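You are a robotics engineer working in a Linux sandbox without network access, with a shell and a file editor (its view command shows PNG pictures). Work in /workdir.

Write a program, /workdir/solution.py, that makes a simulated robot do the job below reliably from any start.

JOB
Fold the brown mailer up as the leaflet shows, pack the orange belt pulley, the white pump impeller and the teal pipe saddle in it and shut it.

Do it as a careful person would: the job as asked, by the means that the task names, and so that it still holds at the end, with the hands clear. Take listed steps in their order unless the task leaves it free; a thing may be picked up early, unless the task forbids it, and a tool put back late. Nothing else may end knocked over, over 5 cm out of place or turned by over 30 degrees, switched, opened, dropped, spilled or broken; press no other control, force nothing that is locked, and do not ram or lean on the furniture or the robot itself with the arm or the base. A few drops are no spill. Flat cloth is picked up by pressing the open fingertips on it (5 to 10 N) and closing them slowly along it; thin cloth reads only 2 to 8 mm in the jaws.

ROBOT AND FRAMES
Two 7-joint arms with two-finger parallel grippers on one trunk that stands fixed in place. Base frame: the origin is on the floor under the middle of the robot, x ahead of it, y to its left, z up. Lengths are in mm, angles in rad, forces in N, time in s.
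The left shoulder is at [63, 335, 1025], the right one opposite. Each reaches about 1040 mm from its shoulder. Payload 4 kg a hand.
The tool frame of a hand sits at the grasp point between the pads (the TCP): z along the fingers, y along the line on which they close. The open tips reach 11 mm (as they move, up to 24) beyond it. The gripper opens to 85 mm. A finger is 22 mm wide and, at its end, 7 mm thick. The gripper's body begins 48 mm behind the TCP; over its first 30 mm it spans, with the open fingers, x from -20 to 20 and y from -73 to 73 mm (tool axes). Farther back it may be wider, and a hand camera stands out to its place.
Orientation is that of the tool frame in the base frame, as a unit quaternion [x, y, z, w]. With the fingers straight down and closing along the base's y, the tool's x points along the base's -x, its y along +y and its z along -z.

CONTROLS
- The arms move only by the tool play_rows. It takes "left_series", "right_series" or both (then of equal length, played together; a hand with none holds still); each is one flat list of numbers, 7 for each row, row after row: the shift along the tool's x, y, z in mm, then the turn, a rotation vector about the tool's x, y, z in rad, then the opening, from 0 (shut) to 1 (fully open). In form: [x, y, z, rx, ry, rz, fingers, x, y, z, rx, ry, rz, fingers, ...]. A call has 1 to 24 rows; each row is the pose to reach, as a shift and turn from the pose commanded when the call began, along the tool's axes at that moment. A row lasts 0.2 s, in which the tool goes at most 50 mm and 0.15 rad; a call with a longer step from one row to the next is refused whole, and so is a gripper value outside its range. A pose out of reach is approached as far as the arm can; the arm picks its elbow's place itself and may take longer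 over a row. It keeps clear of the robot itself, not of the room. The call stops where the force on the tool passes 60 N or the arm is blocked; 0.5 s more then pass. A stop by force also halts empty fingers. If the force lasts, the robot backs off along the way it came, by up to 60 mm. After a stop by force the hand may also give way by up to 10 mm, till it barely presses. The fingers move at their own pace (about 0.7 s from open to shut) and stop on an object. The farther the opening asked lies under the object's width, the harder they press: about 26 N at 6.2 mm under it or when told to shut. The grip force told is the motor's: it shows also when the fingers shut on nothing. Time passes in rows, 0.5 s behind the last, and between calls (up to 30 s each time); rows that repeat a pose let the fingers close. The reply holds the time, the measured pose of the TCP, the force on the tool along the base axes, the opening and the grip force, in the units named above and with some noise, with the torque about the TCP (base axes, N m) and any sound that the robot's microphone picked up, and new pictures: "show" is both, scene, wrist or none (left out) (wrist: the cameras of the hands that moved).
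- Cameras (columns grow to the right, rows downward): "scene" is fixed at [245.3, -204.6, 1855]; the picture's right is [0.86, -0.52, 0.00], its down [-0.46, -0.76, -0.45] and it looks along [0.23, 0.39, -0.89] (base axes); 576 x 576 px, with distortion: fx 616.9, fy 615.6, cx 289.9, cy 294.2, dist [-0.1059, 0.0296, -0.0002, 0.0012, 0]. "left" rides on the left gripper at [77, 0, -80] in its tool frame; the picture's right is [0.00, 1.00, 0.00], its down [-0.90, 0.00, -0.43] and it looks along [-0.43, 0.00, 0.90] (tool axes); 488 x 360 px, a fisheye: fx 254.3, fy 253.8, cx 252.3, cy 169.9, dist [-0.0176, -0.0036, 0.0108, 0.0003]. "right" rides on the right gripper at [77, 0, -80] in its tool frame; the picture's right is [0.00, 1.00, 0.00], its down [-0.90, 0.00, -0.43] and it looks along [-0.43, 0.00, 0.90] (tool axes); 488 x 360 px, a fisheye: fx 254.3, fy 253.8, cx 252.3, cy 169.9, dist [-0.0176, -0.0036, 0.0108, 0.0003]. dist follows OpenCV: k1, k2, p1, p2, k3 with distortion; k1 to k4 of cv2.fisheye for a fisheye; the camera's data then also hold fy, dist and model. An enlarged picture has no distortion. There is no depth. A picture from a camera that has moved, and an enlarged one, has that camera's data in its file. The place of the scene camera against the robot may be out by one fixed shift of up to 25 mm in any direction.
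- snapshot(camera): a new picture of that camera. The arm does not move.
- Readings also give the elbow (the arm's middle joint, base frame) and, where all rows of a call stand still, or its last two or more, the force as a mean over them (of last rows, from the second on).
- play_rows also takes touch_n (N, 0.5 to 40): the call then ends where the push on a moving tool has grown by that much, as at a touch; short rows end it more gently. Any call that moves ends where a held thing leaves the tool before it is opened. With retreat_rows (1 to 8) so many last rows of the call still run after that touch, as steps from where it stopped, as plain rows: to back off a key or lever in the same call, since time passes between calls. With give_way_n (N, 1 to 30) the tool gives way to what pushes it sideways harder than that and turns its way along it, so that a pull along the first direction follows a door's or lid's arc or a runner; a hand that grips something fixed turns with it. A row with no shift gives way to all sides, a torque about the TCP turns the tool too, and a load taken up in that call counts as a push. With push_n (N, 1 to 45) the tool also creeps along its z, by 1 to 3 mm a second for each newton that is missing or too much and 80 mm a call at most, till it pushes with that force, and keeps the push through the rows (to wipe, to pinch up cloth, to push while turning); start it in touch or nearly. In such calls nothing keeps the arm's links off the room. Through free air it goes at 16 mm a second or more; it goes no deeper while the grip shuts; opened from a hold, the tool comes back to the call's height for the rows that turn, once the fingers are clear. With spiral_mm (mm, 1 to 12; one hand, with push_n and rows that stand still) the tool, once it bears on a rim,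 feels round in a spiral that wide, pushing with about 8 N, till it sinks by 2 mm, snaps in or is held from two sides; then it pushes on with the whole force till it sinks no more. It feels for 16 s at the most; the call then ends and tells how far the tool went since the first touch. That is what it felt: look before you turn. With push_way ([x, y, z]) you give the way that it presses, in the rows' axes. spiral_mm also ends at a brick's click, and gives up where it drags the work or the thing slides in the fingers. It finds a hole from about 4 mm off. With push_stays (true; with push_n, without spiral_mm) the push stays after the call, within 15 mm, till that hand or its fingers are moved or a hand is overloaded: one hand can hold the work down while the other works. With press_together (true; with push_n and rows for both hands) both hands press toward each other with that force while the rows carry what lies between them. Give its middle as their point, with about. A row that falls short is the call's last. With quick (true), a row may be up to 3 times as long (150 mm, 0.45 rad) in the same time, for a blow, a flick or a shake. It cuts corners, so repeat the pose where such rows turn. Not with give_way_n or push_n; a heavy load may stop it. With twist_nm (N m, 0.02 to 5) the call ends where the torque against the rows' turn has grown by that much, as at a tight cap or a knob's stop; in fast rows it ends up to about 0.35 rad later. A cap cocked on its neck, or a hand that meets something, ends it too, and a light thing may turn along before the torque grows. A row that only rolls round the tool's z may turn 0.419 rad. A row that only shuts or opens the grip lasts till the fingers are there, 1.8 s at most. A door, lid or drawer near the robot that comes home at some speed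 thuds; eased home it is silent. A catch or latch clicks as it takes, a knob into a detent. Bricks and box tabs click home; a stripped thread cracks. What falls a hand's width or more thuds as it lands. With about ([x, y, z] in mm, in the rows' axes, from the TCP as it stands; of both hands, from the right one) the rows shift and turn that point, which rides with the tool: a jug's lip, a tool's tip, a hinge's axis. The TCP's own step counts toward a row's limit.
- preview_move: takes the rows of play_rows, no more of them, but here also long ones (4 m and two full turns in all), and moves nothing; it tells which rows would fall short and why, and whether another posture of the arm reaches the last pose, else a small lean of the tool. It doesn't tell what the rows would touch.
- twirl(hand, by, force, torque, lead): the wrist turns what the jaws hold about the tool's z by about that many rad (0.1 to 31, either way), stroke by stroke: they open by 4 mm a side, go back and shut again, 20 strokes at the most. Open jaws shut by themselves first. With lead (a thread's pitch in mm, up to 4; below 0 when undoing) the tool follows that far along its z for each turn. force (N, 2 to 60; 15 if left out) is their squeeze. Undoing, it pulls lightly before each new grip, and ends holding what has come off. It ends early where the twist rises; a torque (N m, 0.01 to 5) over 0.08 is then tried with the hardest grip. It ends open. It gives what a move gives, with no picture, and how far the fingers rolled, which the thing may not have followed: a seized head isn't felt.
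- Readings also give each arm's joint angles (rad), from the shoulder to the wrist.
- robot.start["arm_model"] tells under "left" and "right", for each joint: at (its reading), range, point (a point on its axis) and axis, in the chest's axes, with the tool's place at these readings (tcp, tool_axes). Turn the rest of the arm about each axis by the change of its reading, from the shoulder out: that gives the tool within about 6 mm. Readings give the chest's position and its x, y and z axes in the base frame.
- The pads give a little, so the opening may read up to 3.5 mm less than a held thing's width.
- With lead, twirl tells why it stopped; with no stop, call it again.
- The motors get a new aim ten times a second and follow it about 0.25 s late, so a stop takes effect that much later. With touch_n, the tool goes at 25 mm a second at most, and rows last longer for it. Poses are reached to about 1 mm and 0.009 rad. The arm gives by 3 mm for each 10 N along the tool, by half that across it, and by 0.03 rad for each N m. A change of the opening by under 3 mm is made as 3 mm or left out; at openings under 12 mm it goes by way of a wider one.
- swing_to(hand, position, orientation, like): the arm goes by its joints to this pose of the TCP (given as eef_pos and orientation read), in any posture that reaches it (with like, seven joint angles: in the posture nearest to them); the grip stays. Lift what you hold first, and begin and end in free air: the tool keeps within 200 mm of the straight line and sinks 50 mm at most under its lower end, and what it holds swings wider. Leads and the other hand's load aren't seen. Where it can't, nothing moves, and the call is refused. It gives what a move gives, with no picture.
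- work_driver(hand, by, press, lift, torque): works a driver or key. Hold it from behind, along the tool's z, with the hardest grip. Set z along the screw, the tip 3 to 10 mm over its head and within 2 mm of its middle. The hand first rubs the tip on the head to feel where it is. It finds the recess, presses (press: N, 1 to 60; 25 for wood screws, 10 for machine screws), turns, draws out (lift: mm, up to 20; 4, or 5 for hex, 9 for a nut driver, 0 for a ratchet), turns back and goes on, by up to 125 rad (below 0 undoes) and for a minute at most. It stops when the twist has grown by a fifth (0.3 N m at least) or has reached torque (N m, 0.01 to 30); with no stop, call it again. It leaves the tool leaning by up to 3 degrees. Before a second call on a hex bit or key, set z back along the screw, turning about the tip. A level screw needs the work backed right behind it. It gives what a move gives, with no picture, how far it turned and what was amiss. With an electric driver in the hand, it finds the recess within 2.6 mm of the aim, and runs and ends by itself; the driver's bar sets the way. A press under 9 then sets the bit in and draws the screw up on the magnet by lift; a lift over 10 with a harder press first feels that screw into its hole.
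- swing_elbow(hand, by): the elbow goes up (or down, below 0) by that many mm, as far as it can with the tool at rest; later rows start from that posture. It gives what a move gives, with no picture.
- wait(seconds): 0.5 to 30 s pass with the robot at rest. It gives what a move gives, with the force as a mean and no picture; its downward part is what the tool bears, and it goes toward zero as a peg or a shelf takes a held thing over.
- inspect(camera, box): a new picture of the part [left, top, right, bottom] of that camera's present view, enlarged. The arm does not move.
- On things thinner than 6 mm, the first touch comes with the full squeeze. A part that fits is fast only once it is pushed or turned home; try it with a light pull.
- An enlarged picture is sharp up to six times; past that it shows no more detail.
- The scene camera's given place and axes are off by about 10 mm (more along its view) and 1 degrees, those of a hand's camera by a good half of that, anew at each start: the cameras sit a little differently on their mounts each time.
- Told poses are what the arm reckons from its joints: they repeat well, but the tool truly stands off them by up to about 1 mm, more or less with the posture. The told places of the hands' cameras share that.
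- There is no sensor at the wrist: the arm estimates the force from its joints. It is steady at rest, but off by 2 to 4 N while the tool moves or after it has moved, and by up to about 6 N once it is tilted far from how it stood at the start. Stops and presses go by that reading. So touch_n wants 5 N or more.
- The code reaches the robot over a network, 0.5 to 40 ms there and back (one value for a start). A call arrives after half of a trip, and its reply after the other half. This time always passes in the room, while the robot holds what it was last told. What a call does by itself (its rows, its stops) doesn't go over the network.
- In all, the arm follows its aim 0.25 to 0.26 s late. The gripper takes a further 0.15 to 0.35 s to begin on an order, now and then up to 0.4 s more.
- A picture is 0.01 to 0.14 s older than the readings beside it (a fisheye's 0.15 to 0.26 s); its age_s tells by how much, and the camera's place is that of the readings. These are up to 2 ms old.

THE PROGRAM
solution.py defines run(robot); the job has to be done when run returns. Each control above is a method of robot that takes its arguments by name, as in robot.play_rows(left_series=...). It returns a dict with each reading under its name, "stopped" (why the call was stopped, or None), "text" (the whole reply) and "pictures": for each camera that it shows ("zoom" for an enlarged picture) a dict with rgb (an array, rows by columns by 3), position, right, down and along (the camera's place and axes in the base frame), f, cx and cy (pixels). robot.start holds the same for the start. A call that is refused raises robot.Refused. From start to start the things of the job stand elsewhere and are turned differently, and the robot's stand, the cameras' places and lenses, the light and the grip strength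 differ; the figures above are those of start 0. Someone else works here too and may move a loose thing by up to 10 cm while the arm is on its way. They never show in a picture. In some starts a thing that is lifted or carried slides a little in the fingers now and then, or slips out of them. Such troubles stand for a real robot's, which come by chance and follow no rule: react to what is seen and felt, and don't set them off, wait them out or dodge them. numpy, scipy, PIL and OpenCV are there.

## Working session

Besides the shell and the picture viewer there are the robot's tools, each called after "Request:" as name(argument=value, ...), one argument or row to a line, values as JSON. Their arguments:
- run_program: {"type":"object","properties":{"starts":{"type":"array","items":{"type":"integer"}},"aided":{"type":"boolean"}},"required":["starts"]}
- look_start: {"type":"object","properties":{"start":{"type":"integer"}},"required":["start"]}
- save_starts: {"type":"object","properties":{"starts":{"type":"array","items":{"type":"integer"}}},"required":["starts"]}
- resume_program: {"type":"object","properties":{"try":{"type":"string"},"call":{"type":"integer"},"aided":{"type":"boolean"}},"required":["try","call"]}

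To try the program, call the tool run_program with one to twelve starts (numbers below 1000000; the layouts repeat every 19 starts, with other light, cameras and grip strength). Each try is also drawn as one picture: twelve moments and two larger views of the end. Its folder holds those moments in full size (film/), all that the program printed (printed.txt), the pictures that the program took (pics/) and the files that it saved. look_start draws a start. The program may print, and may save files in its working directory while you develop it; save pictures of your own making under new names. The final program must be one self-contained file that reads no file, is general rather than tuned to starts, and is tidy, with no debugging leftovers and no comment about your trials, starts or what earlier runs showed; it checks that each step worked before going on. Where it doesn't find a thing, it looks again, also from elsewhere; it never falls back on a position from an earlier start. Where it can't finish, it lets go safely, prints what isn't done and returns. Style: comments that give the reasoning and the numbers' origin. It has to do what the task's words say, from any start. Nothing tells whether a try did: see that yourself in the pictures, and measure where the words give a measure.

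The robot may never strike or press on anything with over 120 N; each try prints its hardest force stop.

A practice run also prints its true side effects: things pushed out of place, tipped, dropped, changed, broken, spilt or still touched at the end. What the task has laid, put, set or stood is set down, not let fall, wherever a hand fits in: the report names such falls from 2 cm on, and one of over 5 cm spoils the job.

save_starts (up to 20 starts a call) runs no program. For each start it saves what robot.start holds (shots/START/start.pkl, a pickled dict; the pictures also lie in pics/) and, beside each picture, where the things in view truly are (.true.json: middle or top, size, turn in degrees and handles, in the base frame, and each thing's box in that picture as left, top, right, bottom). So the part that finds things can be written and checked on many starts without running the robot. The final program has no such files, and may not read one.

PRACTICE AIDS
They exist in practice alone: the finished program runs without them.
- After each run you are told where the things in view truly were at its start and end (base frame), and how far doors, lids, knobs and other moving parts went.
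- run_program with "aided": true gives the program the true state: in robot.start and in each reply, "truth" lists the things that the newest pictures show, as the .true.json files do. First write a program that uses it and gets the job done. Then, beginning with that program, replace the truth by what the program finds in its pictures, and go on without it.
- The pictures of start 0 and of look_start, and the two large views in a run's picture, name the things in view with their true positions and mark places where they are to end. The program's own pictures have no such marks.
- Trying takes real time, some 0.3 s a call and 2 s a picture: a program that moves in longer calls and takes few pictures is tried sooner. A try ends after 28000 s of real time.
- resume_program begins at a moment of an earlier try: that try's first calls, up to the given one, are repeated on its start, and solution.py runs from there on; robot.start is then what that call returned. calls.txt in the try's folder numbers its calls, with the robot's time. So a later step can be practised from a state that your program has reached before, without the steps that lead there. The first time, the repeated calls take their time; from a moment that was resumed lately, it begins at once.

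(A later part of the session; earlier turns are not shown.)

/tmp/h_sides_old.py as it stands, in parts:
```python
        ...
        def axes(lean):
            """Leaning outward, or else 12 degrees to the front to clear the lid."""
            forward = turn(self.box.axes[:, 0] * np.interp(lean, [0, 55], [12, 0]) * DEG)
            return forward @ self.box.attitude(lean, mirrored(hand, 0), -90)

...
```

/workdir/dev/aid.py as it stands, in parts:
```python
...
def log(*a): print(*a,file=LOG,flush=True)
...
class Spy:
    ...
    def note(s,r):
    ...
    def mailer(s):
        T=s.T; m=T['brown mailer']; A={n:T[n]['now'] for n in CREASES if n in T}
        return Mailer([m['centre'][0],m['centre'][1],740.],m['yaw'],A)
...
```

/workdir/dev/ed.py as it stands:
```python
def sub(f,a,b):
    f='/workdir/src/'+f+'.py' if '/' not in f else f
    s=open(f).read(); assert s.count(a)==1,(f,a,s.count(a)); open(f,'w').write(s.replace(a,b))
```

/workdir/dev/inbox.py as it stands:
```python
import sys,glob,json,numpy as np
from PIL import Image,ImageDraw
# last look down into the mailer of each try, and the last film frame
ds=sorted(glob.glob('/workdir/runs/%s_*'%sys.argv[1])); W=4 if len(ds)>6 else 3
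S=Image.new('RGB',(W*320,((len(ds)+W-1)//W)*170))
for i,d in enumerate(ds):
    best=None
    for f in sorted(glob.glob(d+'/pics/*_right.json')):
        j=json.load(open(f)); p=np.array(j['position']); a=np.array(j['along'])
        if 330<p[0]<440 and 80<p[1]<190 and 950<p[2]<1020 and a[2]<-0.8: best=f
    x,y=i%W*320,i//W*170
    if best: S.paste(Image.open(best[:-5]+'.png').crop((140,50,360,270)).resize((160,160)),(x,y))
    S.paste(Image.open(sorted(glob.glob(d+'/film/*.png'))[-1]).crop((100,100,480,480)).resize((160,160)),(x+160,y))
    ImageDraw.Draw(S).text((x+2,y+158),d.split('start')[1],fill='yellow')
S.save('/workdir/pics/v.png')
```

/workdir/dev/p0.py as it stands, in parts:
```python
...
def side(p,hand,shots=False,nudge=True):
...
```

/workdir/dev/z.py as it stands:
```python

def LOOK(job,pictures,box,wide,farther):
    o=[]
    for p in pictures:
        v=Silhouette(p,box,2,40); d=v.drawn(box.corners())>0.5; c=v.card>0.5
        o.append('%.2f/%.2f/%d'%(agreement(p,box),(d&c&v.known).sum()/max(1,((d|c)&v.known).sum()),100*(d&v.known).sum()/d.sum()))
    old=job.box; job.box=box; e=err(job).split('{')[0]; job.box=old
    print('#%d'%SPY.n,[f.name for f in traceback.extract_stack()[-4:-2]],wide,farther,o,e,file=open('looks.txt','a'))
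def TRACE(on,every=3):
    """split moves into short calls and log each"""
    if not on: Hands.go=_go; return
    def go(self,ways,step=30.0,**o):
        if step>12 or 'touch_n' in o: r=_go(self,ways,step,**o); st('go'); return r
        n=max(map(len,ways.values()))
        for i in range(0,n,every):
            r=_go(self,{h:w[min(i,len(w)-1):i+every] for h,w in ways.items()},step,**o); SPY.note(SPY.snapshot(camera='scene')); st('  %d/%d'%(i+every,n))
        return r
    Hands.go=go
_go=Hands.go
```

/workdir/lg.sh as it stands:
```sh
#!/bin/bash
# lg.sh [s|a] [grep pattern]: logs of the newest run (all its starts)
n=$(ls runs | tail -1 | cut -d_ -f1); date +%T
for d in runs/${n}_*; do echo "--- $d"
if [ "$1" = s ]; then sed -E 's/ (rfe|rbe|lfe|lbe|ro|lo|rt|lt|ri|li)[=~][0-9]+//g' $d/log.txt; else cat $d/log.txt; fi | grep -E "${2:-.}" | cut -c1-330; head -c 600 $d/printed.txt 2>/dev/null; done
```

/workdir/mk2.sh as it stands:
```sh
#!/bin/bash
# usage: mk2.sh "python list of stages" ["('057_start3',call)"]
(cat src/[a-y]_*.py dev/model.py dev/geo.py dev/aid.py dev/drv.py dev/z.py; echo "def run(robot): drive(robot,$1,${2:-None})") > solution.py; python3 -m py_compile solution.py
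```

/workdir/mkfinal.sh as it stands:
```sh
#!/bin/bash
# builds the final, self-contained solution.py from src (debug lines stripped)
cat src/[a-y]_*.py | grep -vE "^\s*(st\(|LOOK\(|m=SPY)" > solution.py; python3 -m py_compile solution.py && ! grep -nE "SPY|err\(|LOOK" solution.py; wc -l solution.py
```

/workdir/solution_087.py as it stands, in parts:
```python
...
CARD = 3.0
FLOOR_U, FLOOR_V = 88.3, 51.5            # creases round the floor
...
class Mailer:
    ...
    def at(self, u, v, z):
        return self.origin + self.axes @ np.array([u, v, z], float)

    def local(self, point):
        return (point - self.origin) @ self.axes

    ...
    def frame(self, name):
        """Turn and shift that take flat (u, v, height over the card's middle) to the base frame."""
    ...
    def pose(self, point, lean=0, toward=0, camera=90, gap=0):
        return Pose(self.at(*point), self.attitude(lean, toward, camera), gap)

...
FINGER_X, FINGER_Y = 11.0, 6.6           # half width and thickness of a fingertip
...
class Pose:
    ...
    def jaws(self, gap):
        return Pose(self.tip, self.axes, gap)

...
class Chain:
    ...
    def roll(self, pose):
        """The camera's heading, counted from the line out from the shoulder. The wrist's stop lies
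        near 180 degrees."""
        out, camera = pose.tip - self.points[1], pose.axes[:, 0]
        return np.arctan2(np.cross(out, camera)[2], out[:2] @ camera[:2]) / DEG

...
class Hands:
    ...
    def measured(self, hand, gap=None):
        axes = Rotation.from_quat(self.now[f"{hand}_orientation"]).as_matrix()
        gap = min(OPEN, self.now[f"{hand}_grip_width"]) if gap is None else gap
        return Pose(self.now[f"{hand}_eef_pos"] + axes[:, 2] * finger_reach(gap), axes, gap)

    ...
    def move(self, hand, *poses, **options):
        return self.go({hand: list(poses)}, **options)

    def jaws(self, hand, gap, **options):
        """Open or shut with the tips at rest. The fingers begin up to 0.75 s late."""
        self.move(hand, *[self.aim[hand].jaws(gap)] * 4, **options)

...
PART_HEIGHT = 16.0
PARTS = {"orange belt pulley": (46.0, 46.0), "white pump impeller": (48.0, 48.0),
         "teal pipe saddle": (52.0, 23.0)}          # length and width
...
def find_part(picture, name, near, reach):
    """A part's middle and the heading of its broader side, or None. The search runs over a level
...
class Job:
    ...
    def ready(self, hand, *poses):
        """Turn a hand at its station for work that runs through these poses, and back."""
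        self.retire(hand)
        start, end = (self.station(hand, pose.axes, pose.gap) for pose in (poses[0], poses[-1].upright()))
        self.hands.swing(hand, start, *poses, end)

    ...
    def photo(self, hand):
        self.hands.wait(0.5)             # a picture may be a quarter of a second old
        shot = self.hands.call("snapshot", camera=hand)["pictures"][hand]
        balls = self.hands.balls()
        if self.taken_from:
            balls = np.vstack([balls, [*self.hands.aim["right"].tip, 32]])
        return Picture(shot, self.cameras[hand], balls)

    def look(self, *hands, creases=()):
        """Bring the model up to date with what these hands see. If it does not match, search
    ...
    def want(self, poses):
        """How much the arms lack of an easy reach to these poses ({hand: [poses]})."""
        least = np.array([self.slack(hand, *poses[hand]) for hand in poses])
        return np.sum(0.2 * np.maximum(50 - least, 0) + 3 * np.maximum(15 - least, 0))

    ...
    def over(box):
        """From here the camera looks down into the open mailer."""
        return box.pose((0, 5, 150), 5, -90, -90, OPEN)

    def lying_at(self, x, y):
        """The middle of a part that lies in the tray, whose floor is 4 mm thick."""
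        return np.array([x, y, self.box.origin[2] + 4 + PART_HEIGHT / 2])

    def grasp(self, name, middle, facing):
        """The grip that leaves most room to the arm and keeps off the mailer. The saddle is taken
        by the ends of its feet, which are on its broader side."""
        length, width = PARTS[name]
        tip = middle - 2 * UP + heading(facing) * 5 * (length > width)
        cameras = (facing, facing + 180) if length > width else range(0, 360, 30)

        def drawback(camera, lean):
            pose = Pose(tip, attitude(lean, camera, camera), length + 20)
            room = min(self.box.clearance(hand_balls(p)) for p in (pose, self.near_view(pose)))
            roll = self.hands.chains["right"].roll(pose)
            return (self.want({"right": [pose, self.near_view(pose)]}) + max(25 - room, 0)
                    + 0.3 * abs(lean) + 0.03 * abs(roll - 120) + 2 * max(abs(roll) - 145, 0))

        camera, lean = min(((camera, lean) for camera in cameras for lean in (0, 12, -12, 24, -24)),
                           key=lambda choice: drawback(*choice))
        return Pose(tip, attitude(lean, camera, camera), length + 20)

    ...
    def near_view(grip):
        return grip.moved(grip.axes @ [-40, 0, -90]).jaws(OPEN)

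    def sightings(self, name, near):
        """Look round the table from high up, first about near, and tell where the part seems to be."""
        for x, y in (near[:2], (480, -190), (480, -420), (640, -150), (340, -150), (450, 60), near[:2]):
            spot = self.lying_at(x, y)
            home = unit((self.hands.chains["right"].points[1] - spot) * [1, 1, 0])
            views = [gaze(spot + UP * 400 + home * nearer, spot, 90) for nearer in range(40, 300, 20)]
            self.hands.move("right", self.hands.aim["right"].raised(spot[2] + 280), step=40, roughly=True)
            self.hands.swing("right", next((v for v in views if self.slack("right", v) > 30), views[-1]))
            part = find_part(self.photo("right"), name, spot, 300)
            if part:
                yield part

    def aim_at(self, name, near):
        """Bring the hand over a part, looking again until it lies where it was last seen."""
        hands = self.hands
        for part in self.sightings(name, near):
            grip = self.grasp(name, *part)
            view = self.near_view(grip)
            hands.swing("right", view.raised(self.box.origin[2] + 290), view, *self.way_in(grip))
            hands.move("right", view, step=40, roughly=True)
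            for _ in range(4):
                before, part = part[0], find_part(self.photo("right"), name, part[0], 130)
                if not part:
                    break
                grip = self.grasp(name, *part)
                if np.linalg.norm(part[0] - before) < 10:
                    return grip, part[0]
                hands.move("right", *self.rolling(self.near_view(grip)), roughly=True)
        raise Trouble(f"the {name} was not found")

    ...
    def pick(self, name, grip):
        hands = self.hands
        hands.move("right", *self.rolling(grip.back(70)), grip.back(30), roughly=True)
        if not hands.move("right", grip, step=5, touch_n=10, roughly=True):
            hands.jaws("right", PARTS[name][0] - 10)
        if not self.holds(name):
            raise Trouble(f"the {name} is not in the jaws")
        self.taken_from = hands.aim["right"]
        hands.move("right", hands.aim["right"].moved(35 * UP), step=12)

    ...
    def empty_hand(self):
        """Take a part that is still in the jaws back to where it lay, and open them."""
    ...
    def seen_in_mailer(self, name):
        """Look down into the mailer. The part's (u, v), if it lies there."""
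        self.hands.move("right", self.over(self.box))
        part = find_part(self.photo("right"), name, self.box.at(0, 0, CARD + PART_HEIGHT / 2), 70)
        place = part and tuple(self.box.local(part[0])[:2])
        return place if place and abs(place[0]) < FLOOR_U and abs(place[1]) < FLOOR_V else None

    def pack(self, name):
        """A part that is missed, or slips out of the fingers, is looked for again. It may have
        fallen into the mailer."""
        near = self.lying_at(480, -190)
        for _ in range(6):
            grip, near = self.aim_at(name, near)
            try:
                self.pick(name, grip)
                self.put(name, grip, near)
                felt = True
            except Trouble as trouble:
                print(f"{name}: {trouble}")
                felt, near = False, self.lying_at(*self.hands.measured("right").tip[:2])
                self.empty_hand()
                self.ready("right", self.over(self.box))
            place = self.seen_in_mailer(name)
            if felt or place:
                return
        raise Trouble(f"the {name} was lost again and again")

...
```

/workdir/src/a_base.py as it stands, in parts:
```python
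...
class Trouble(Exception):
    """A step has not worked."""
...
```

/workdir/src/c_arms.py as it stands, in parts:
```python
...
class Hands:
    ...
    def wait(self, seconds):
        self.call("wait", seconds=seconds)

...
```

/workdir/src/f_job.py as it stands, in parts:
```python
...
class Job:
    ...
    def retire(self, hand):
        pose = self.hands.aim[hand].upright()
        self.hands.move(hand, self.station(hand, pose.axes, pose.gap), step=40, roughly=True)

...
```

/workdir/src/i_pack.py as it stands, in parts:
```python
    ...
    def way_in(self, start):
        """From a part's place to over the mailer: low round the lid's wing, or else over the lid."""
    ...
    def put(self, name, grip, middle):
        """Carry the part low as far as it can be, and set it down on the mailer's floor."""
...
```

```bash
cd /workdir
python3 - <<'E'
exec(open('/workdir/dev/ed.py').read())
sub('i_pack','''    def grasp(self, name, middle, facing):
        """The grip that leaves most room to the arm and keeps off the mailer. The saddle is taken
        by the ends of its feet, which are on its broader side."""
        length, width = PARTS[name]
''','''    def grasp(self, picture, name, middle, facing):
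        """The grip that leaves most room to the arm and keeps off the mailer and the other parts.
        The saddle is taken by the ends of its feet, which are on its broader side."""
        length, width = PARTS[name]
        others = [find_part(picture, other, middle, 70) for other in PARTS if other != name]
''')
sub('i_pack','''            roll = self.hands.chains["right"].roll(pose)
            return (self.want({"right": [pose, self.near_view(pose)]}) + max(25 - room, 0)
''','''            roll = self.hands.chains["right"].roll(pose)
            backs = tip + np.outer([1, -1], pose.axes[:, 1]) * (pose.gap / 2 + FINGER_Y)
            crowded = sum(np.maximum(28 - np.linalg.norm(backs - other[0], axis=1), 0).sum()
                          for other in others if other)
            return (self.want({"right": [pose, self.near_view(pose)]}) + max(25 - room, 0) + 5 * crowded
''')
sub('i_pack','''        """Look round the table from high up, first about near, and tell where the part seems to be."""''',
'''        """Look round the table from high up, first about near. Gives each picture that shows the part."""''')
sub('i_pack','''            part = find_part(self.photo("right"), name, spot, 300)
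            if part:
                yield part
''','''            picture = self.photo("right")
            part = find_part(picture, name, spot, 300)
            if part:
                yield picture, part
''')
sub('i_pack','''        for part in self.sightings(name, near):
            grip = self.grasp(name, *part)
''','''        for picture, part in self.sightings(name, near):
            grip = self.grasp(picture, name, *part)
''')
sub('i_pack','''                before, part = part[0], find_part(self.photo("right"), name, part[0], 130)
                if not part:
                    break
                grip = self.grasp(name, *part)
''','''                picture = self.photo("right")
                before, part = part[0], find_part(picture, name, part[0], 130)
                if not part:
                    break
                grip = self.grasp(picture, name, *part)
''')
sub('i_pack','''        if not hands.move("right", grip, step=5, touch_n=10, roughly=True):
            hands.jaws("right", PARTS[name][0] - 10)
''','''        hands.move("right", grip, step=5, touch_n=10, roughly=True)
        if hands.measured("right").tip[2] < grip.tip[2] + 5:        # or a finger stands on something
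            hands.jaws("right", PARTS[name][0] - 10)
''')
sub('i_pack','''        """Look down into the mailer. The part's (u, v), if it lies there."""
        self.hands.move("right", self.over(self.box))
        part = find_part(self.photo("right"), name, self.box.at(0, 0, CARD + PART_HEIGHT / 2), 70)
        place = part and tuple(self.box.local(part[0])[:2])
        m=SPY.mailer(); st('in box %s true %s'%(place and np.array(place), (SPY.T[name]['centre']-m.origin)@m.axes))
        return place if place and abs(place[0]) < FLOOR_U and abs(place[1]) < FLOOR_V else None
''','''        self.hands.move("right", self.over(self.box))
        picture, = self.look("right")
        part = find_part(picture, name, self.box.at(0, 0, CARD + PART_HEIGHT / 2), 70)
        m=SPY.mailer(); st('in box %s true %s'%(part and self.box.local(part[0]), (SPY.T[name]['centre']-m.origin)@m.axes))
        return bool(part) and all(np.abs(self.box.local(part[0])[:2]) < (FLOOR_U, FLOOR_V))
''')
sub('i_pack','''        """A part that is missed, or slips out of the fingers, is looked for again. It may have
        fallen into the mailer."""
''','''        """A part that is missed, or slips out of the fingers, is looked for again. It may have
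        fallen into the mailer. One that was felt to land on its floor need not show there."""
''')
sub('i_pack','''                felt, near = False, self.lying_at(*self.hands.measured("right").tip[:2])
                self.empty_hand()
                self.ready("right", self.over(self.box))
            place = self.seen_in_mailer(name)
            if felt or place:
                return
''','''                felt, near = False, self.lying_at(*self.hands.measured("right").tip[:2])
                self.empty_hand()
                self.ready("right", self.over(self.box))
            before = self.box.origin
            if self.seen_in_mailer(name) or felt and np.linalg.norm(self.box.origin - before) < 10:
                return
''')
E
ls runs/079_start10[01] runs/079_start112 | grep state | tr '\n' ' '; grep -hE "== (make_room_for_packing|pack)|in box" runs/079_start100/log.txt runs/079_start112/log.txt | cut -c1-110; grep -h "in box" runs/07[89]*/log.txt | grep -c None; grep -h "in box" runs/07[89]*/log.txt | wc -l;  grep -h "'put'" runs/079*/looks.txt | grep -oE "\['[0-9./]+'\]" | sort | sed -n '1p;2p;$p'
```

```text
state_113.pkl state_122.pkl state_141.pkl state_146.pkl state_170.pkl state_179.pkl state_182.pkl state_206.pkl state_212.pkl state_236.pkl state_260.pkl state_285.pkl state_286.pkl state_295.pkl state_312.pkl state_326.pkl state_335.pkl state_338.pkl state_352.pkl state_360.pkl state_363.pkl state_380.pkl state_381.pkl state_382.pkl state_41.pkl state_71.pkl state_80.pkl state_81.pkl state_94.pkl state_105.pkl state_114.pkl state_115.pkl state_128.pkl state_147.pkl state_156.pkl state_175.pkl state_180.pkl state_204.pkl state_213.pkl state_216.pkl state_240.pkl state_246.pkl state_270.pkl state_294.pkl state_319.pkl state_320.pkl state_329.pkl state_346.pkl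 state_360.pkl state_369.pkl state_372.pkl state_386.pkl state_394.pkl state_397.pkl state_41.pkl state_414.pkl state_415.pkl state_416.pkl state_114.pkl state_123.pkl state_142.pkl state_147.pkl state_171.pkl state_180.pkl state_183.pkl state_207.pkl state_213.pkl state_237.pkl state_261.pkl state_286.pkl state_287.pkl state_296.pkl state_313.pkl state_327.pkl state_336.pkl state_339.pkl state_353.pkl state_361.pkl state_364.pkl state_381.pkl state_382.pkl state_383.pkl state_41.pkl state_72.pkl state_81.pkl state_82.pkl state_95.pkl #212 == make_room_for_packing 7s err [1.0, -0.0, -0.1] 0.0 {'lid': 3} | front~89 back~89 lid=-11 rfe=89 rbe=89
#236 in box [40.4 16.5] true [41. 17. 11.] | front=89 back=89 lid=-11 rfe~89 rbe~89 ro~90 rt=92 ri=87 lfe~90 l
#236 == pack orange belt pulley 19s err [-0.7, 2.1, -0.1] 0.3 {'lid': 3} | front=89 back=89 lid=-11 rfe~89 rbe
#260 in box [-41.4  15.5] true [-43.  19.  11.] | front=89 back=89 lid=-11 rfe~89 rbe~89 ro~90 rt=92 ri=87 lfe
#260 == pack white pump impeller 20s err [-0.9, 2.3, -0.1] 0.3 {'lid': 3} | front=89 back=89 lid=-11 rfe~89 rb
#285 in box [ -0.4 -26. ] true [ -0. -24.  11.] | front=89 back=89 lid=-11 rfe~89 rbe~89 ro~90 rt=92 ri=87 lfe
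#285 == pack teal pipe saddle 21s err [-1.0, 2.3, -0.1] 0.3 {'lid': 3} | front=89 back=89 lid=-11 rfe~89 rbe~8
#213 == make_room_for_packing 6s err [0.0, 1.0, 0.3] 0.0 {} | front~89 back~89 lid~-12 rfe=89 rbe=89 ro=90 rt=
#237 in box [38.  17.5] true [38. 17. 11.] | front=89 back=89 lid=-12 rfe~89 rbe~89 ro~90 rt=93 ri=86 lfe~89 l
#237 == pack orange belt pulley 18s err [-1.3, 0.7, 0.3] -0.1 {'lid': 3} | front=89 back=89 lid=-12 rfe~89 rbe
#261 in box [-44.1  14.8] true [-43.  18.  11.] | front=89 back=89 lid=-12 rfe~89 rbe~89 ro=90 rt=93 ri=86 lfe
#261 == pack white pump impeller 21s err [0.7, -0.3, 0.3] -0.0 {'lid': 3} | front=89 back=89 lid=-12 rfe~89 rb
#286 in box [  0.5 -28.2] true [ -1. -28.  11.] | front=89 back=89 lid=-12 rfe~89 rbe~89 ro=90 rt=93 ri=86 lfe
#286 == pack teal pipe saddle 22s err [-2.0, 0.7, 0.3] -0.0 {'lid': 3} | front=89 back=89 lid=-12 rfe~89 rbe~8
0
36
['0.90/0.90/25']
['0.90/0.91/29']
['0.97/0.97/33']
```

```bash
cd /workdir && cat > dev/z2.py <<'E'
def DROP(where):
    """the next put() loses its part: where = fraction of way_in, or 'shove' (left hand shifts the mailer after the look)"""
    def stage(job):
        hands=job.hands; put=Job.put; look=Job.look
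        def once(self,name,grip,middle):
            Job.put=put
            if where=='shove':
                def shoved(self,*a,**k):
                    Job.look=look; r=look(self,*a,**k); b=self.box
                    self.ready('left',b.pose((-110,0,25),55,180,90))
                    hands.move('left',b.pose((-130,0,25),55,180,90),step=30); hands.move('left',b.pose((-10,0,25),55,180,90),step=8)
                    hands.move('left',b.pose((-130,0,25),55,180,90),step=30); self.retire('left'); return r
                Job.look=shoved; return put(self,name,grip,middle)
            way=self.way_in(hands.aim['right']); hands.move('right',*way[:where],step=30)
            g=hands.aim['right'].gap; hands.jaws('right',g+18,loose=True); hands.wait(1); hands.jaws('right',g,loose=True)
            SPY.note(SPY.snapshot(camera='scene')); log('dropped',name,SPY.T[name]['centre'],SPY.T[name].get('tilt'))
            raise Trouble('left the tool (test)')
        Job.put=once
    return stage
P1,P2,P3=[('pack',n) for n in PARTS]
E
sed -i 's#dev/z.py;#dev/z.py dev/z2.py;#' mk2.sh && ./mk2.sh "[DROP(1),P1,DROP(3),P2,DROP(5),P3]" "('079_start101',246)"; grep "== make_room_for_packing" runs/079_start101/log.txt | cut -c1-40
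```

```text
#246 == make_room_for_packing 6s err [2.
```

Request:
resume_program(
  try="079_start101",
  call=246,
  aided=true,
)

```text
start 101: the program ran to its end; ended at 800 s after 155 calls; force stops 0; side effects: none; picture: runs/090_start101/film.png
truly, at the start (base frame, mm): brown mailer middle [447.0, 66.0, 741.0], turned -102.0 degrees; orange belt pulley middle [626.0, -198.0, 752.0], turned 135.0 degrees; brown mailer inside top [451.0, 65.0, 743.0], turned -102.0 degrees; white pump impeller middle [576.0, -248.0, 752.0], turned 135.0 degrees; teal pipe saddle middle [527.0, -296.0, 752.0], turned 135.0 degrees; brown mailer left back ear middle [551.0, 154.0, 741.0], turned to 0.0 degrees (shut 90.0, open 0.0); brown mailer back wall middle [531.0, 48.0, 741.0], turned to -0.0 degrees (shut 90.0, open 0.0); brown mailer left outer wall middle [471.0, 185.0, 741.0], turned to -0.0 degrees (shut 90.0, open 0.0); brown mailer left lid wing middle [633.0, 131.0, 741.0], turned to 0.0 degrees (shut 90.0, open 0.0); brown mailer left wall top middle [479.0, 222.0, 741.0], turned to -0.0 degrees (shut 90.0, open 0.0); grey order tray middle [576.0, -248.0, 744.0], turned 135.0 degrees; brown mailer lid middle [613.0, 31.0, 741.0], turned to -0.0 degrees (shut 90.0, open 0.0); brown mailer left inner wall middle [486.0, 258.0, 741.0], turned to -0.0 degrees (shut 90.0, open 0.0); brown mailer left front ear middle [386.0, 188.0, 741.0], turned to -0.0 degrees (shut 90.0, open 0.0); brown mailer front wall middle [363.0, 83.0, 741.0], turned to 0.0 degrees (shut 90.0, open 0.0); brown mailer right back ear middle [507.0, -57.0, 741.0], turned to 0.0 degrees (shut 90.0, open 0.0)
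truly, at the end (base frame, mm): brown mailer middle [482.0, 122.0, 742.0], turned -90.0 degrees; orange belt pulley middle [499.0, 83.0, 751.0], turned -168.0 degrees; brown mailer inside top [486.0, 122.0, 743.0], turned -90.0 degrees; white pump impeller middle [501.0, 165.0, 751.0], turned -141.0 degrees; teal pipe saddle middle [467.0, 121.0, 751.0], turned 88.0 degrees; brown mailer lid middle [545.0, 122.0, 858.0], turned to -11.5 degrees (shut 90.0, open 0.0); brown mailer tuck flap middle [562.0, 122.0, 937.0], turned to -1.0 degrees (shut 90.0, open 0.0); brown mailer left lid wing middle [544.0, 224.0, 858.0], turned to 1.0 degrees (shut 90.0, open 0.0); brown mailer left wall top middle [482.0, 208.0, 809.0], turned to 94.9 degrees (shut 90.0, open 0.0); brown mailer right wall top middle [482.0, 37.0, 809.0], turned to 92.9 degrees (shut 90.0, open 0.0); brown mailer right lid wing middle [544.0, 20.0, 858.0], turned to 0.2 degrees (shut 90.0, open 0.0); brown mailer back wall middle [534.0, 122.0, 776.0], turned to 89.2 degrees (shut 90.0, open 0.0); brown mailer front wall middle [430.0, 122.0, 775.0], turned to 89.3 degrees (shut 90.0, open 0.0); brown mailer left inner wall middle [482.0, 204.0, 776.0], turned to 84.5 degrees (shut 90.0, open 0.0); brown mailer right inner wall middle [482.0, 41.0, 776.0], turned to 86.5 degrees (shut 90.0, open 0.0); brown mailer left outer wall middle [482.0, 211.0, 776.0], turned to 89.6 degrees (shut 90.0, open 0.0)
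truly, parts that move: brown mailer left back ear turns from 90 (shut) to 0 (open) degrees: 0 at the start, -49.1 to 155.3 on the way, 89.4 at the end; brown mailer back wall turns from 90 (shut) to 0 (open) degrees: -0 at the start, -0.1 to 153.8 on the way, 89.2 at the end; brown mailer left outer wall turns from 90 (shut) to 0 (open) degrees: -0 at the start, -0 to 90 on the way, 89.6 at the end; brown mailer left lid wing turns from 90 (shut) to 0 (open) degrees: 0 at the start, 0 to 1.4 on the way, 1 at the end; brown mailer left wall top turns from 90 (shut) to 0 (open) degrees: -0 at the start, -0 to 98.4 on the way, 94.9 at the end; brown mailer lid turns from 90 (shut) to 0 (open) degrees: -0 at the start, -30.3 to 3.1 on the way, -11.5 at the end; brown mailer left inner wall turns from 90 (shut) to 0 (open) degrees: -0 at the start, -0 to 110.1 on the way, 84.5 at the end; brown mailer left front ear turns from 90 (shut) to 0 (open) degrees: -0 at the start, -0 to 158.1 on the way, 89.4 at the end
orange belt pulley: left the tool (test)
white pump impeller: left the tool (test)
teal pipe saddle: left the tool (test)
```

```bash
cd /workdir && ./lg.sh a | sed -E 's/\| front.*\| hh/| hh/' | cut -c1-200
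```

```text
08:48:43
--- runs/090_start101
#256 near [-0.1 -1.4 -0.7] 270 | hh635 q0.44r6 el1305 sw-3,-33
#259 gripped | hh634 q0.57l6 el1277 sw-3,-33
dropped orange belt pulley [625.0, -198.0, 752.0] 0
#265 RETRY left the tool (test) | hh631 q0.57l6 el1295 sw-2,-33
#273 in box None true [320. 144.  12.] | hh312 q0.49r7 el1277 sw36,-33
#283 near [ 1.1 -0.8 -0.7] 46 | hh286 q0.38r6 el1305 sw-3,-33
#286 gripped | hh634 q0.57l6 el1275 sw-3,-33
#292 down err [-0.3, 0.9, -0.7] 0.4 {'left inner': 3} | hh207 q0.57l6 el1215 sw1,-33
#297 in box [39.6 17.3 11. ] true [39. 17. 11.] | hh236 q0.57l6 el1215 sw7,-33
#297 == pack orange belt pulley 40s err [-0.3, 0.5, -0.7] 0.3 {'left inner': 3} | hh1000000000 q9.00 el1000000000 sw7,-33
#307 near [-1.1  2.1 -0.7] 90 | hh283 q0.47r6 el1319 sw24,-33
#310 gripped | hh666 q0.57l6 el1287 sw23,-33
dropped white pump impeller [508.0, -169.0, 748.0] 0
#316 RETRY left the tool (test) | hh594 q0.57l6 el1308 sw27,-33
#324 in box None true [291.  27.   8.] | hh310 q0.48r7 el1275 sw37,-33
#334 near [-1.9  2.   3.3] 358 | hh283 q0.38r6 el1305 sw25,-33
#337 gripped | hh589 q0.57l6 el1306 sw23,-33
#343 down err [-0.1, -0.1, -0.7] 0.3 {} | hh309 q0.57l6 el1252 sw35,-33
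#348 in box [-41.4  16.2  11. ] true [-43.  19.  11.] | hh310 q0.57l6 el1250 sw32,-33
#348 == pack white pump impeller 42s err [-0.5, -0.0, -0.7] 0.3 {} | hh1000000000 q9.00 el1000000000 sw32,-33
#358 near [-0.1 -0.9 -0.7] 268 | hh284 q0.39r6 el1310 sw27,-33
#361 gripped | hh713 q0.57l6 el1299 sw27,-33
   #365 heard: thud
dropped teal pipe saddle [390.0, -131.0, 748.0] 180
#368 RETRY left the tool (test) | hh556 q0.57l6 el1289 sw50,-33
#376 in box None true [253. -92.   8.] | hh309 q0.45r6 el1275 sw37,-33
#386 near [ 0.9 -0.8  3.3] 92 | hh282 q0.38r6 el1305 sw28,-33
#389 gripped | hh567 q0.50r4 el1322 sw29,-33
#396 down err [-0.7, 0.2, -0.7] 0.3 {} | hh308 q0.47r6 el1138 sw67,-33
#401 in box [  2.2 -15.2  11. ] true [  1. -15.  11.] | hh308 q0.49r6 el1136 sw65,-33
#401 == pack teal pipe saddle 47s err [-0.5, -0.2, -0.7] 0.3 {} | hh1000000000 q9.00 el1000000000 sw65,-33
orange belt pulley: left the tool (test)
white pump impeller: left the tool (test)
teal pipe saddle: left the tool (test)
```

```bash
cd /workdir; ./mk2.sh "[DROP(6),P1,DROP('shove'),P2,P3]+ALL[17:]" "('079_start101',246)"
```

```text
(no output)
```

Request:
resume_program(
  try="079_start101",
  call=246,
  aided=true,
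)

```text
start 101: the program ran to its end; ended at 1007 s after 222 calls; force stops 0; side effects: order pulley was dropped, not set down; orange belt pulley was let fall 13 cm into its place; picture: runs/091_start101/film.png
truly, at the start (base frame, mm): brown mailer middle [447.0, 66.0, 741.0], turned -102.0 degrees; orange belt pulley middle [626.0, -198.0, 752.0], turned 135.0 degrees; brown mailer inside top [451.0, 65.0, 743.0], turned -102.0 degrees; white pump impeller middle [576.0, -248.0, 752.0], turned 135.0 degrees; teal pipe saddle middle [527.0, -296.0, 752.0], turned 135.0 degrees; brown mailer left back ear middle [551.0, 154.0, 741.0], turned to 0.0 degrees (shut 90.0, open 0.0); brown mailer back wall middle [531.0, 48.0, 741.0], turned to -0.0 degrees (shut 90.0, open 0.0); brown mailer left outer wall middle [471.0, 185.0, 741.0], turned to -0.0 degrees (shut 90.0, open 0.0); brown mailer left lid wing middle [633.0, 131.0, 741.0], turned to 0.0 degrees (shut 90.0, open 0.0); brown mailer left wall top middle [479.0, 222.0, 741.0], turned to -0.0 degrees (shut 90.0, open 0.0); grey order tray middle [576.0, -248.0, 744.0], turned 135.0 degrees; brown mailer lid middle [613.0, 31.0, 741.0], turned to -0.0 degrees (shut 90.0, open 0.0); brown mailer left inner wall middle [486.0, 258.0, 741.0], turned to -0.0 degrees (shut 90.0, open 0.0); brown mailer left front ear middle [386.0, 188.0, 741.0], turned to -0.0 degrees (shut 90.0, open 0.0); brown mailer front wall middle [363.0, 83.0, 741.0], turned to 0.0 degrees (shut 90.0, open 0.0); brown mailer right back ear middle [507.0, -57.0, 741.0], turned to 0.0 degrees (shut 90.0, open 0.0)
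truly, at the end (base frame, mm): brown mailer middle [483.0, 123.0, 741.0], turned -89.0 degrees; orange belt pulley middle [485.0, 117.0, 751.0], turned -169.0 degrees; brown mailer inside top [487.0, 123.0, 743.0], turned -89.0 degrees; teal pipe saddle middle [451.0, 124.0, 754.0], turned -93.0 degrees; grey order tray middle [576.0, -248.0, 744.0], turned 135.0 degrees; brown mailer right wall top middle [484.0, 38.0, 809.0], turned to 91.5 degrees (shut 90.0, open 0.0); brown mailer left wall top middle [482.0, 209.0, 809.0], turned to 93.6 degrees (shut 90.0, open 0.0); blue cloth middle [714.0, 565.0, 763.0], its own corners [[637.0, 589.0, 741.0], [644.0, 476.0, 747.0], [791.0, 599.0, 741.0], [698.0, 627.0, 758.0]], 21% lying open; brown mailer right outer wall middle [484.0, 35.0, 776.0], turned to 89.6 degrees (shut 90.0, open 0.0); brown mailer left outer wall middle [482.0, 212.0, 776.0], turned to 89.6 degrees (shut 90.0, open 0.0); brown mailer right lid wing middle [486.0, 46.0, 782.0], turned to 89.1 degrees (shut 90.0, open 0.0); brown mailer left lid wing middle [484.0, 201.0, 782.0], turned to 89.1 degrees (shut 90.0, open 0.0); brown mailer right inner wall middle [484.0, 42.0, 776.0], turned to 87.9 degrees (shut 90.0, open 0.0); brown mailer left inner wall middle [482.0, 205.0, 776.0], turned to 85.8 degrees (shut 90.0, open 0.0)
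truly, parts that move: brown mailer left back ear turns from 90 (shut) to 0 (open) degrees: 0 at the start, 0 to 0 on the way, 0 at the end; brown mailer back wall turns from 90 (shut) to 0 (open) degrees: -0 at the start, -0 to 91.1 on the way, 91.1 at the end; brown mailer left outer wall turns from 90 (shut) to 0 (open) degrees: -0 at the start, -0 to 90.3 on the way, 89.6 at the end; brown mailer left lid wing turns from 90 (shut) to 0 (open) degrees: 0 at the start, 0 to 151.6 on the way, 89.1 at the end; brown mailer left wall top turns from 90 (shut) to 0 (open) degrees: -0 at the start, -0 to 95 on the way, 93.6 at the end; brown mailer lid turns from 90 (shut) to 0 (open) degrees: -0 at the start, -14.1 to 91.5 on the way, 91.4 at the end; brown mailer left inner wall turns from 90 (shut) to 0 (open) degrees: -0 at the start, -0 to 86 on the way, 85.8 at the end; brown mailer left front ear turns from 90 (shut) to 0 (open) degrees: -0 at the start, -0 to -0 on the way, -0 at the end
orange belt pulley: left the tool (test)
white pump impeller: the white pump impeller did not come down on the mailer's floor
```

```bash
cd /workdir && ./mkfinal.sh; ./lg.sh a "^   #|drop|RETRY|in box|down|FAIL|Trouble|shut|== (take|back)" | sed -E 's/\| front.*\| hh/| hh/' | cut -c1-170
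```

```text
1640 solution.py
08:54:41
--- runs/091_start101
   #262 heard: thud
dropped orange belt pulley [484.0, 118.0, 751.0] 0
#265 RETRY left the tool (test) | hh312 q0.57l6 el1295 sw8,-33
#273 in box [ 5.   2.5 11. ] true [ 4.  3. 11.] | hh289 q0.10r7 el1277 sw36,-33
#299 down err [-80.3, 2.0, -0.7] -1.7 {'left inner': 3} | hh28 q0.49l6 el1157 sw40,18
#299 RETRY the white pump impeller did not come down on the mailer's floor | hh1000000000 q9.00 el1000000000 sw40,18
#311 in box None true [293.1  82.8  12. ] | hh271 q0.49r7 el1266 sw37,18
#340 down err [-0.7, 0.5, -0.7] 0.1 {'left inner': 3} | hh346 q0.64l6 el1276 sw37,18
#345 in box [-34.4  10.5  11. ] true [-37.6  11.3  19. ] | hh348 q0.64l6 el1274 sw34,18
#365 down err [-0.5, 0.4, -0.7] 0.1 {} | hh346 q0.64l6 el1211 sw52,18
#370 in box [ -0.7 -32.   11. ] true [ -1.1 -32.   15. ] | hh345 q0.64l6 el1209 sw51,18
#380 == take_side left 8s err [2.6, -2.3, -0.7] -0.1 {} | hh356 q0.28l4 el1345 sw55,-22
#381 == back_to_bench 2s err [3.0, -2.1, -0.7] -1.0 {} | hh439 q0.15l4 el1345 sw55,-30
#421 == take_side right 20s err [-0.8, -0.1, -0.7] -0.3 {} | hh31 q0.15l4 el1210 sw33,-30
   #457 stopped in row 24 (right hand): the held thing left the tool; the commanded pose is now the measured one
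#465 shut? err [-0.6, -1.4, -0.7] -0.2 {} | hh30 q0.60l4 el1301 sw0,16
#466 == shut_lid 39s err [-0.6, -1.4, -0.7] -0.2 {} | hh265 q0.72l4 el1400 sw0,13
orange belt pulley: left the tool (test)
white pump impeller: the white pump impeller did not come down on the mailer's floor
```

```bash
cd /workdir && sed -i 's# dev/z2.py;#;#' mk2.sh; ./mkfinal.sh; md5sum solution.py
python3 -c "
import random; random.seed(6)
print([19*random.randrange(500,52000)+l for l in (15,6,1,8,10,11,13,17,0,18)])"
```

```text
1640 solution.py
a24ddccacc26fcb1e9c412f9d41963a2  solution.py
[724010, 109826, 613454, 958596, 335265, 55358, 10064, 190777, 834822, 739783]
```

Request:
run_program(
  starts=[724010,109826,613454,958596,335265,55358,10064,190777,834822,739783],
)

```text
start 724010: the program ran to its end; ended at 834 s after 384 calls; force stops 0; side effects: none; picture: runs/092_start724010/film.png
truly, at the start (base frame, mm): brown mailer middle [479.0, 160.0, 741.0], turned -87.0 degrees; orange belt pulley middle [561.0, -140.0, 752.0], turned -89.0 degrees; brown mailer inside top [483.0, 160.0, 743.0], turned -87.0 degrees; white pump impeller middle [631.0, -139.0, 752.0], turned -89.0 degrees; teal pipe saddle middle [701.0, -137.0, 752.0], turned -89.0 degrees; grey order tray middle [631.0, -139.0, 744.0], turned -89.0 degrees; brown mailer right inner wall middle [491.0, -36.0, 741.0], turned to -0.0 degrees (shut 90.0, open 0.0); brown mailer back wall middle [564.0, 165.0, 741.0], turned to -0.0 degrees (shut 90.0, open 0.0); brown mailer left back ear middle [556.0, 273.0, 741.0], turned to 0.0 degrees (shut 90.0, open 0.0); brown mailer right wall top middle [488.0, 1.0, 741.0], turned to -0.0 degrees (shut 90.0, open 0.0); brown mailer left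 outer wall middle [472.0, 282.0, 741.0], turned to -0.0 degrees (shut 90.0, open 0.0); brown mailer front wall middle [394.0, 155.0, 741.0], turned to 0.0 degrees (shut 90.0, open 0.0); brown mailer right back ear middle [569.0, 58.0, 741.0], turned to 0.0 degrees (shut 90.0, open 0.0); brown mailer lid middle [648.0, 170.0, 741.0], turned to -0.0 degrees (shut 90.0, open 0.0); brown mailer right outer wall middle [486.0, 38.0, 741.0], turned to -0.0 degrees (shut 90.0, open 0.0); brown mailer left wall top middle [469.0, 320.0, 741.0], turned to -0.0 degrees (shut 90.0, open 0.0)
truly, at the end (base frame, mm): brown mailer middle [483.0, 116.0, 741.0], turned -91.0 degrees; orange belt pulley middle [496.0, 74.0, 751.0], turned -66.0 degrees; brown mailer inside top [487.0, 116.0, 743.0], turned -91.0 degrees; teal pipe saddle middle [458.0, 117.0, 751.0], turned 91.0 degrees; grey order tray middle [631.0, -139.0, 744.0], turned -89.0 degrees; brown mailer right wall top middle [482.0, 31.0, 809.0], turned to 91.2 degrees (shut 90.0, open 0.0); brown mailer left wall top middle [484.0, 201.0, 809.0], turned to 92.8 degrees (shut 90.0, open 0.0); blue cloth middle [713.0, 615.0, 763.0], its own corners [[637.0, 639.0, 741.0], [644.0, 526.0, 747.0], [791.0, 649.0, 741.0], [698.0, 677.0, 758.0]], 21% lying open; brown mailer right outer wall middle [482.0, 27.0, 776.0], turned to 89.6 degrees (shut 90.0, open 0.0); brown mailer left outer wall middle [484.0, 204.0, 776.0], turned to 89.6 degrees (shut 90.0, open 0.0); brown mailer right lid wing middle [483.0, 38.0, 783.0], turned to 89.1 degrees (shut 90.0, open 0.0); brown mailer left lid wing middle [485.0, 193.0, 783.0], turned to 89.3 degrees (shut 90.0, open 0.0); brown mailer right inner wall middle [482.0, 34.0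, 776.0], turned to 88.2 degrees (shut 90.0, open 0.0); brown mailer left inner wall middle [484.0, 197.0, 776.0], turned to 86.6 degrees (shut 90.0, open 0.0)
truly, parts that move: brown mailer right inner wall turns from 90 (shut) to 0 (open) degrees: -0 at the start, -0 to 110.1 on the way, 88.2 at the end; brown mailer back wall turns from 90 (shut) to 0 (open) degrees: -0 at the start, -0 to 153.6 on the way, 91.1 at the end; brown mailer left back ear turns from 90 (shut) to 0 (open) degrees: 0 at the start, -48.3 to 153.8 on the way, 89.4 at the end; brown mailer right wall top turns from 90 (shut) to 0 (open) degrees: -0 at the start, -0 to 98.1 on the way, 91.2 at the end; brown mailer left outer wall turns from 90 (shut) to 0 (open) degrees: -0 at the start, -0 to 90.3 on the way, 89.6 at the end; brown mailer front wall turns from 90 (shut) to 0 (open) degrees: 0 at the start, -16.7 to 90.7 on the way, 89.2 at the end; brown mailer right back ear turns from 90 (shut) to 0 (open) degrees: 0 at the start, -48.3 to 155.2 on the way, 89.4 at the end; brown mailer lid turns from 90 (shut) to 0 (open) degrees: -0 at the start, -30.2 to 90.8 on the way, 90.6 at the end
The mailer is folded, packed and shut.

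start 109826: the program ran to its end; ended at 832 s after 385 calls; force stops 0; side effects: none; picture: runs/092_start109826/film.png
truly, at the start (base frame, mm): brown mailer middle [447.0, 65.0, 741.0], turned -102.0 degrees; orange belt pulley middle [626.0, -199.0, 752.0], turned 135.0 degrees; brown mailer inside top [451.0, 65.0, 743.0], turned -102.0 degrees; white pump impeller middle [576.0, -248.0, 752.0], turned 135.0 degrees; teal pipe saddle middle [526.0, -297.0, 752.0], turned 135.0 degrees; brown mailer back wall middle [531.0, 48.0, 741.0], turned to -0.0 degrees (shut 90.0, open 0.0); brown mailer front wall middle [363.0, 83.0, 741.0], turned to 0.0 degrees (shut 90.0, open 0.0); grey order tray middle [576.0, -248.0, 744.0], turned 135.0 degrees; brown mailer left outer wall middle [472.0, 185.0, 741.0], turned to -0.0 degrees (shut 90.0, open 0.0); brown mailer right outer wall middle [422.0, -55.0, 741.0], turned to -0.0 degrees (shut 90.0, open 0.0); brown mailer left back ear middle [551.0, 154.0, 741.0], turned to 0.0 degrees (shut 90.0, open 0.0); brown mailer right back ear middle [507.0, -57.0, 741.0], turned to 0.0 degrees (shut 90.0, open 0.0); brown mailer left front ear middle [386.0, 188.0, 741.0], turned to -0.0 degrees (shut 90.0, open 0.0); brown mailer right front ear middle [343.0, -23.0, 741.0], turned to -0.0 degrees (shut 90.0, open 0.0); brown mailer left wall top middle [479.0, 222.0, 741.0], turned to -0.0 degrees (shut 90.0, open 0.0); brown mailer lid middle [613.0, 31.0, 741.0], turned to -0.0 degrees (shut 90.0, open 0.0)
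truly, at the end (base frame, mm): brown mailer middle [485.0, 121.0, 741.0], turned -91.0 degrees; orange belt pulley middle [502.0, 81.0, 751.0], turned -167.0 degrees; brown mailer inside top [489.0, 121.0, 743.0], turned -91.0 degrees; teal pipe saddle middle [468.0, 121.0, 751.0], turned -91.0 degrees; grey order tray middle [576.0, -248.0, 744.0], turned 135.0 degrees; brown mailer right wall top middle [484.0, 35.0, 809.0], turned to 91.0 degrees (shut 90.0, open 0.0); brown mailer left wall top middle [487.0, 206.0, 809.0], turned to 92.9 degrees (shut 90.0, open 0.0); blue cloth middle [714.0, 565.0, 763.0], its own corners [[637.0, 588.0, 741.0], [644.0, 476.0, 747.0], [791.0, 599.0, 741.0], [698.0, 626.0, 758.0]], 21% lying open; brown mailer right outer wall middle [484.0, 32.0, 776.0], turned to 89.6 degrees (shut 90.0, open 0.0); brown mailer left outer wall middle [487.0, 209.0, 776.0], turned to 89.6 degrees (shut 90.0, open 0.0); brown mailer right lid wing middle [486.0, 43.0, 782.0], turned to 89.1 degrees (shut 90.0, open 0.0); brown mailer right front ear middle [455.0, 36.0, 774.0], turned to 89.4 degrees (shut 90.0, open 0.0); brown mailer left lid wing middle [488.0, 198.0, 782.0], turned to 89.2 degrees (shut 90.0, open 0.0); brown mailer right inner wall middle [484.0, 39.0, 776.0], turned to 88.4 degrees (shut 90.0, open 0.0); brown mailer left inner wall middle [487.0, 202.0, 776.0], turned to 86.5 degrees (shut 90.0, open 0.0)
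truly, parts that move: brown mailer back wall turns from 90 (shut) to 0 (open) degrees: -0 at the start, -0.1 to 153.1 on the way, 91.1 at the end; brown mailer front wall turns from 90 (shut) to 0 (open) degrees: 0 at the start, -16.7 to 90.7 on the way, 89.3 at the end; brown mailer left outer wall turns from 90 (shut) to 0 (open) degrees: -0 at the start, -0 to 90.4 on the way, 89.6 at the end; brown mailer right outer wall turns from 90 (shut) to 0 (open) degrees: -0 at the start, -0.1 to 90.4 on the way, 89.6 at the end; brown mailer left back ear turns from 90 (shut) to 0 (open) degrees: 0 at the start, -46.2 to 156.3 on the way, 89.5 at the end; brown mailer right back ear turns from 90 (shut) to 0 (open) degrees: 0 at the start, -46.2 to 156.8 on the way, 89.4 at the end; brown mailer left front ear turns from 90 (shut) to 0 (open) degrees: -0 at the start, -0 to 156.2 on the way, 89.5 at the end; brown mailer right front ear turns from 90 (shut) to 0 (open) degrees: -0 at the start, -0 to 154.7 on the way, 89.4 at the end
The mailer is folded, packed and shut.

start 613454: the program ran to its end; ended at 837 s after 384 calls; force stops 0; side effects: none; picture: runs/092_start613454/film.png
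truly, at the start (base frame, mm): brown mailer middle [349.0, 47.0, 741.0], turned -96.0 degrees; orange belt pulley middle [374.0, -289.0, 752.0], turned -56.0 degrees; brown mailer inside top [353.0, 47.0, 743.0], turned -96.0 degrees; white pump impeller middle [431.0, -249.0, 752.0], turned -56.0 degrees; teal pipe saddle middle [489.0, -210.0, 752.0], turned -56.0 degrees; brown mailer back wall middle [434.0, 38.0, 741.0], turned to -0.0 degrees (shut 90.0, open 0.0); brown mailer right back ear middle [420.0, -69.0, 741.0], turned to 0.0 degrees (shut 90.0, open 0.0); brown mailer right outer wall middle [335.0, -75.0, 741.0], turned to -0.0 degrees (shut 90.0, open 0.0); brown mailer front wall middle [264.0, 56.0, 741.0], turned to 0.0 degrees (shut 90.0, open 0.0); brown mailer left back ear middle [444.0, 145.0, 741.0], turned to 0.0 degrees (shut 90.0, open 0.0); brown mailer left outer wall middle [362.0, 169.0, 741.0], turned to -0.0 degrees (shut 90.0, open 0.0); brown mailer lid middle [517.0, 29.0, 741.0], turned to -0.0 degrees (shut 90.0, open 0.0); brown mailer right front ear middle [253.0, -51.0, 741.0], turned to -0.0 degrees (shut 90.0, open 0.0); brown mailer right wall top middle [331.0, -112.0, 741.0], turned to -0.0 degrees (shut 90.0, open 0.0); brown mailer left front ear middle [277.0, 163.0, 741.0], turned to -0.0 degrees (shut 90.0, open 0.0); brown mailer right lid wing middle [505.0, -73.0, 741.0], turned to 0.0 degrees (shut 90.0, open 0.0)
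truly, at the end (base frame, mm): brown mailer middle [483.0, 117.0, 741.0], turned -90.0 degrees; orange belt pulley middle [500.0, 78.0, 751.0], turned -2.0 degrees; brown mailer inside top [487.0, 117.0, 743.0], turned -90.0 degrees; teal pipe saddle middle [459.0, 118.0, 751.0], turned 90.0 degrees; grey order tray middle [431.0, -249.0, 744.0], turned -56.0 degrees; blue cloth middle [614.0, 565.0, 763.0], its own corners [[537.0, 589.0, 741.0], [544.0, 476.0, 747.0], [691.0, 599.0, 741.0], [598.0, 627.0, 758.0]], 21% lying open; brown mailer right wall top middle [482.0, 32.0, 810.0], turned to 89.5 degrees (shut 90.0, open 0.0); brown mailer left wall top middle [483.0, 202.0, 809.0], turned to 93.1 degrees (shut 90.0, open 0.0); brown mailer right outer wall middle [482.0, 29.0, 776.0], turned to 89.6 degrees (shut 90.0, open 0.0); brown mailer left outer wall middle [483.0, 206.0, 776.0], turned to 89.6 degrees (shut 90.0, open 0.0); brown mailer right lid wing middle [484.0, 40.0, 782.0], turned to 89.1 degrees (shut 90.0, open 0.0); brown mailer right inner wall middle [482.0, 36.0, 776.0], turned to 89.8 degrees (shut 90.0, open 0.0); brown mailer left lid wing middle [485.0, 194.0, 782.0], turned to 89.7 degrees (shut 90.0, open 0.0); brown mailer left inner wall middle [483.0, 199.0, 776.0], turned to 86.3 degrees (shut 90.0, open 0.0)
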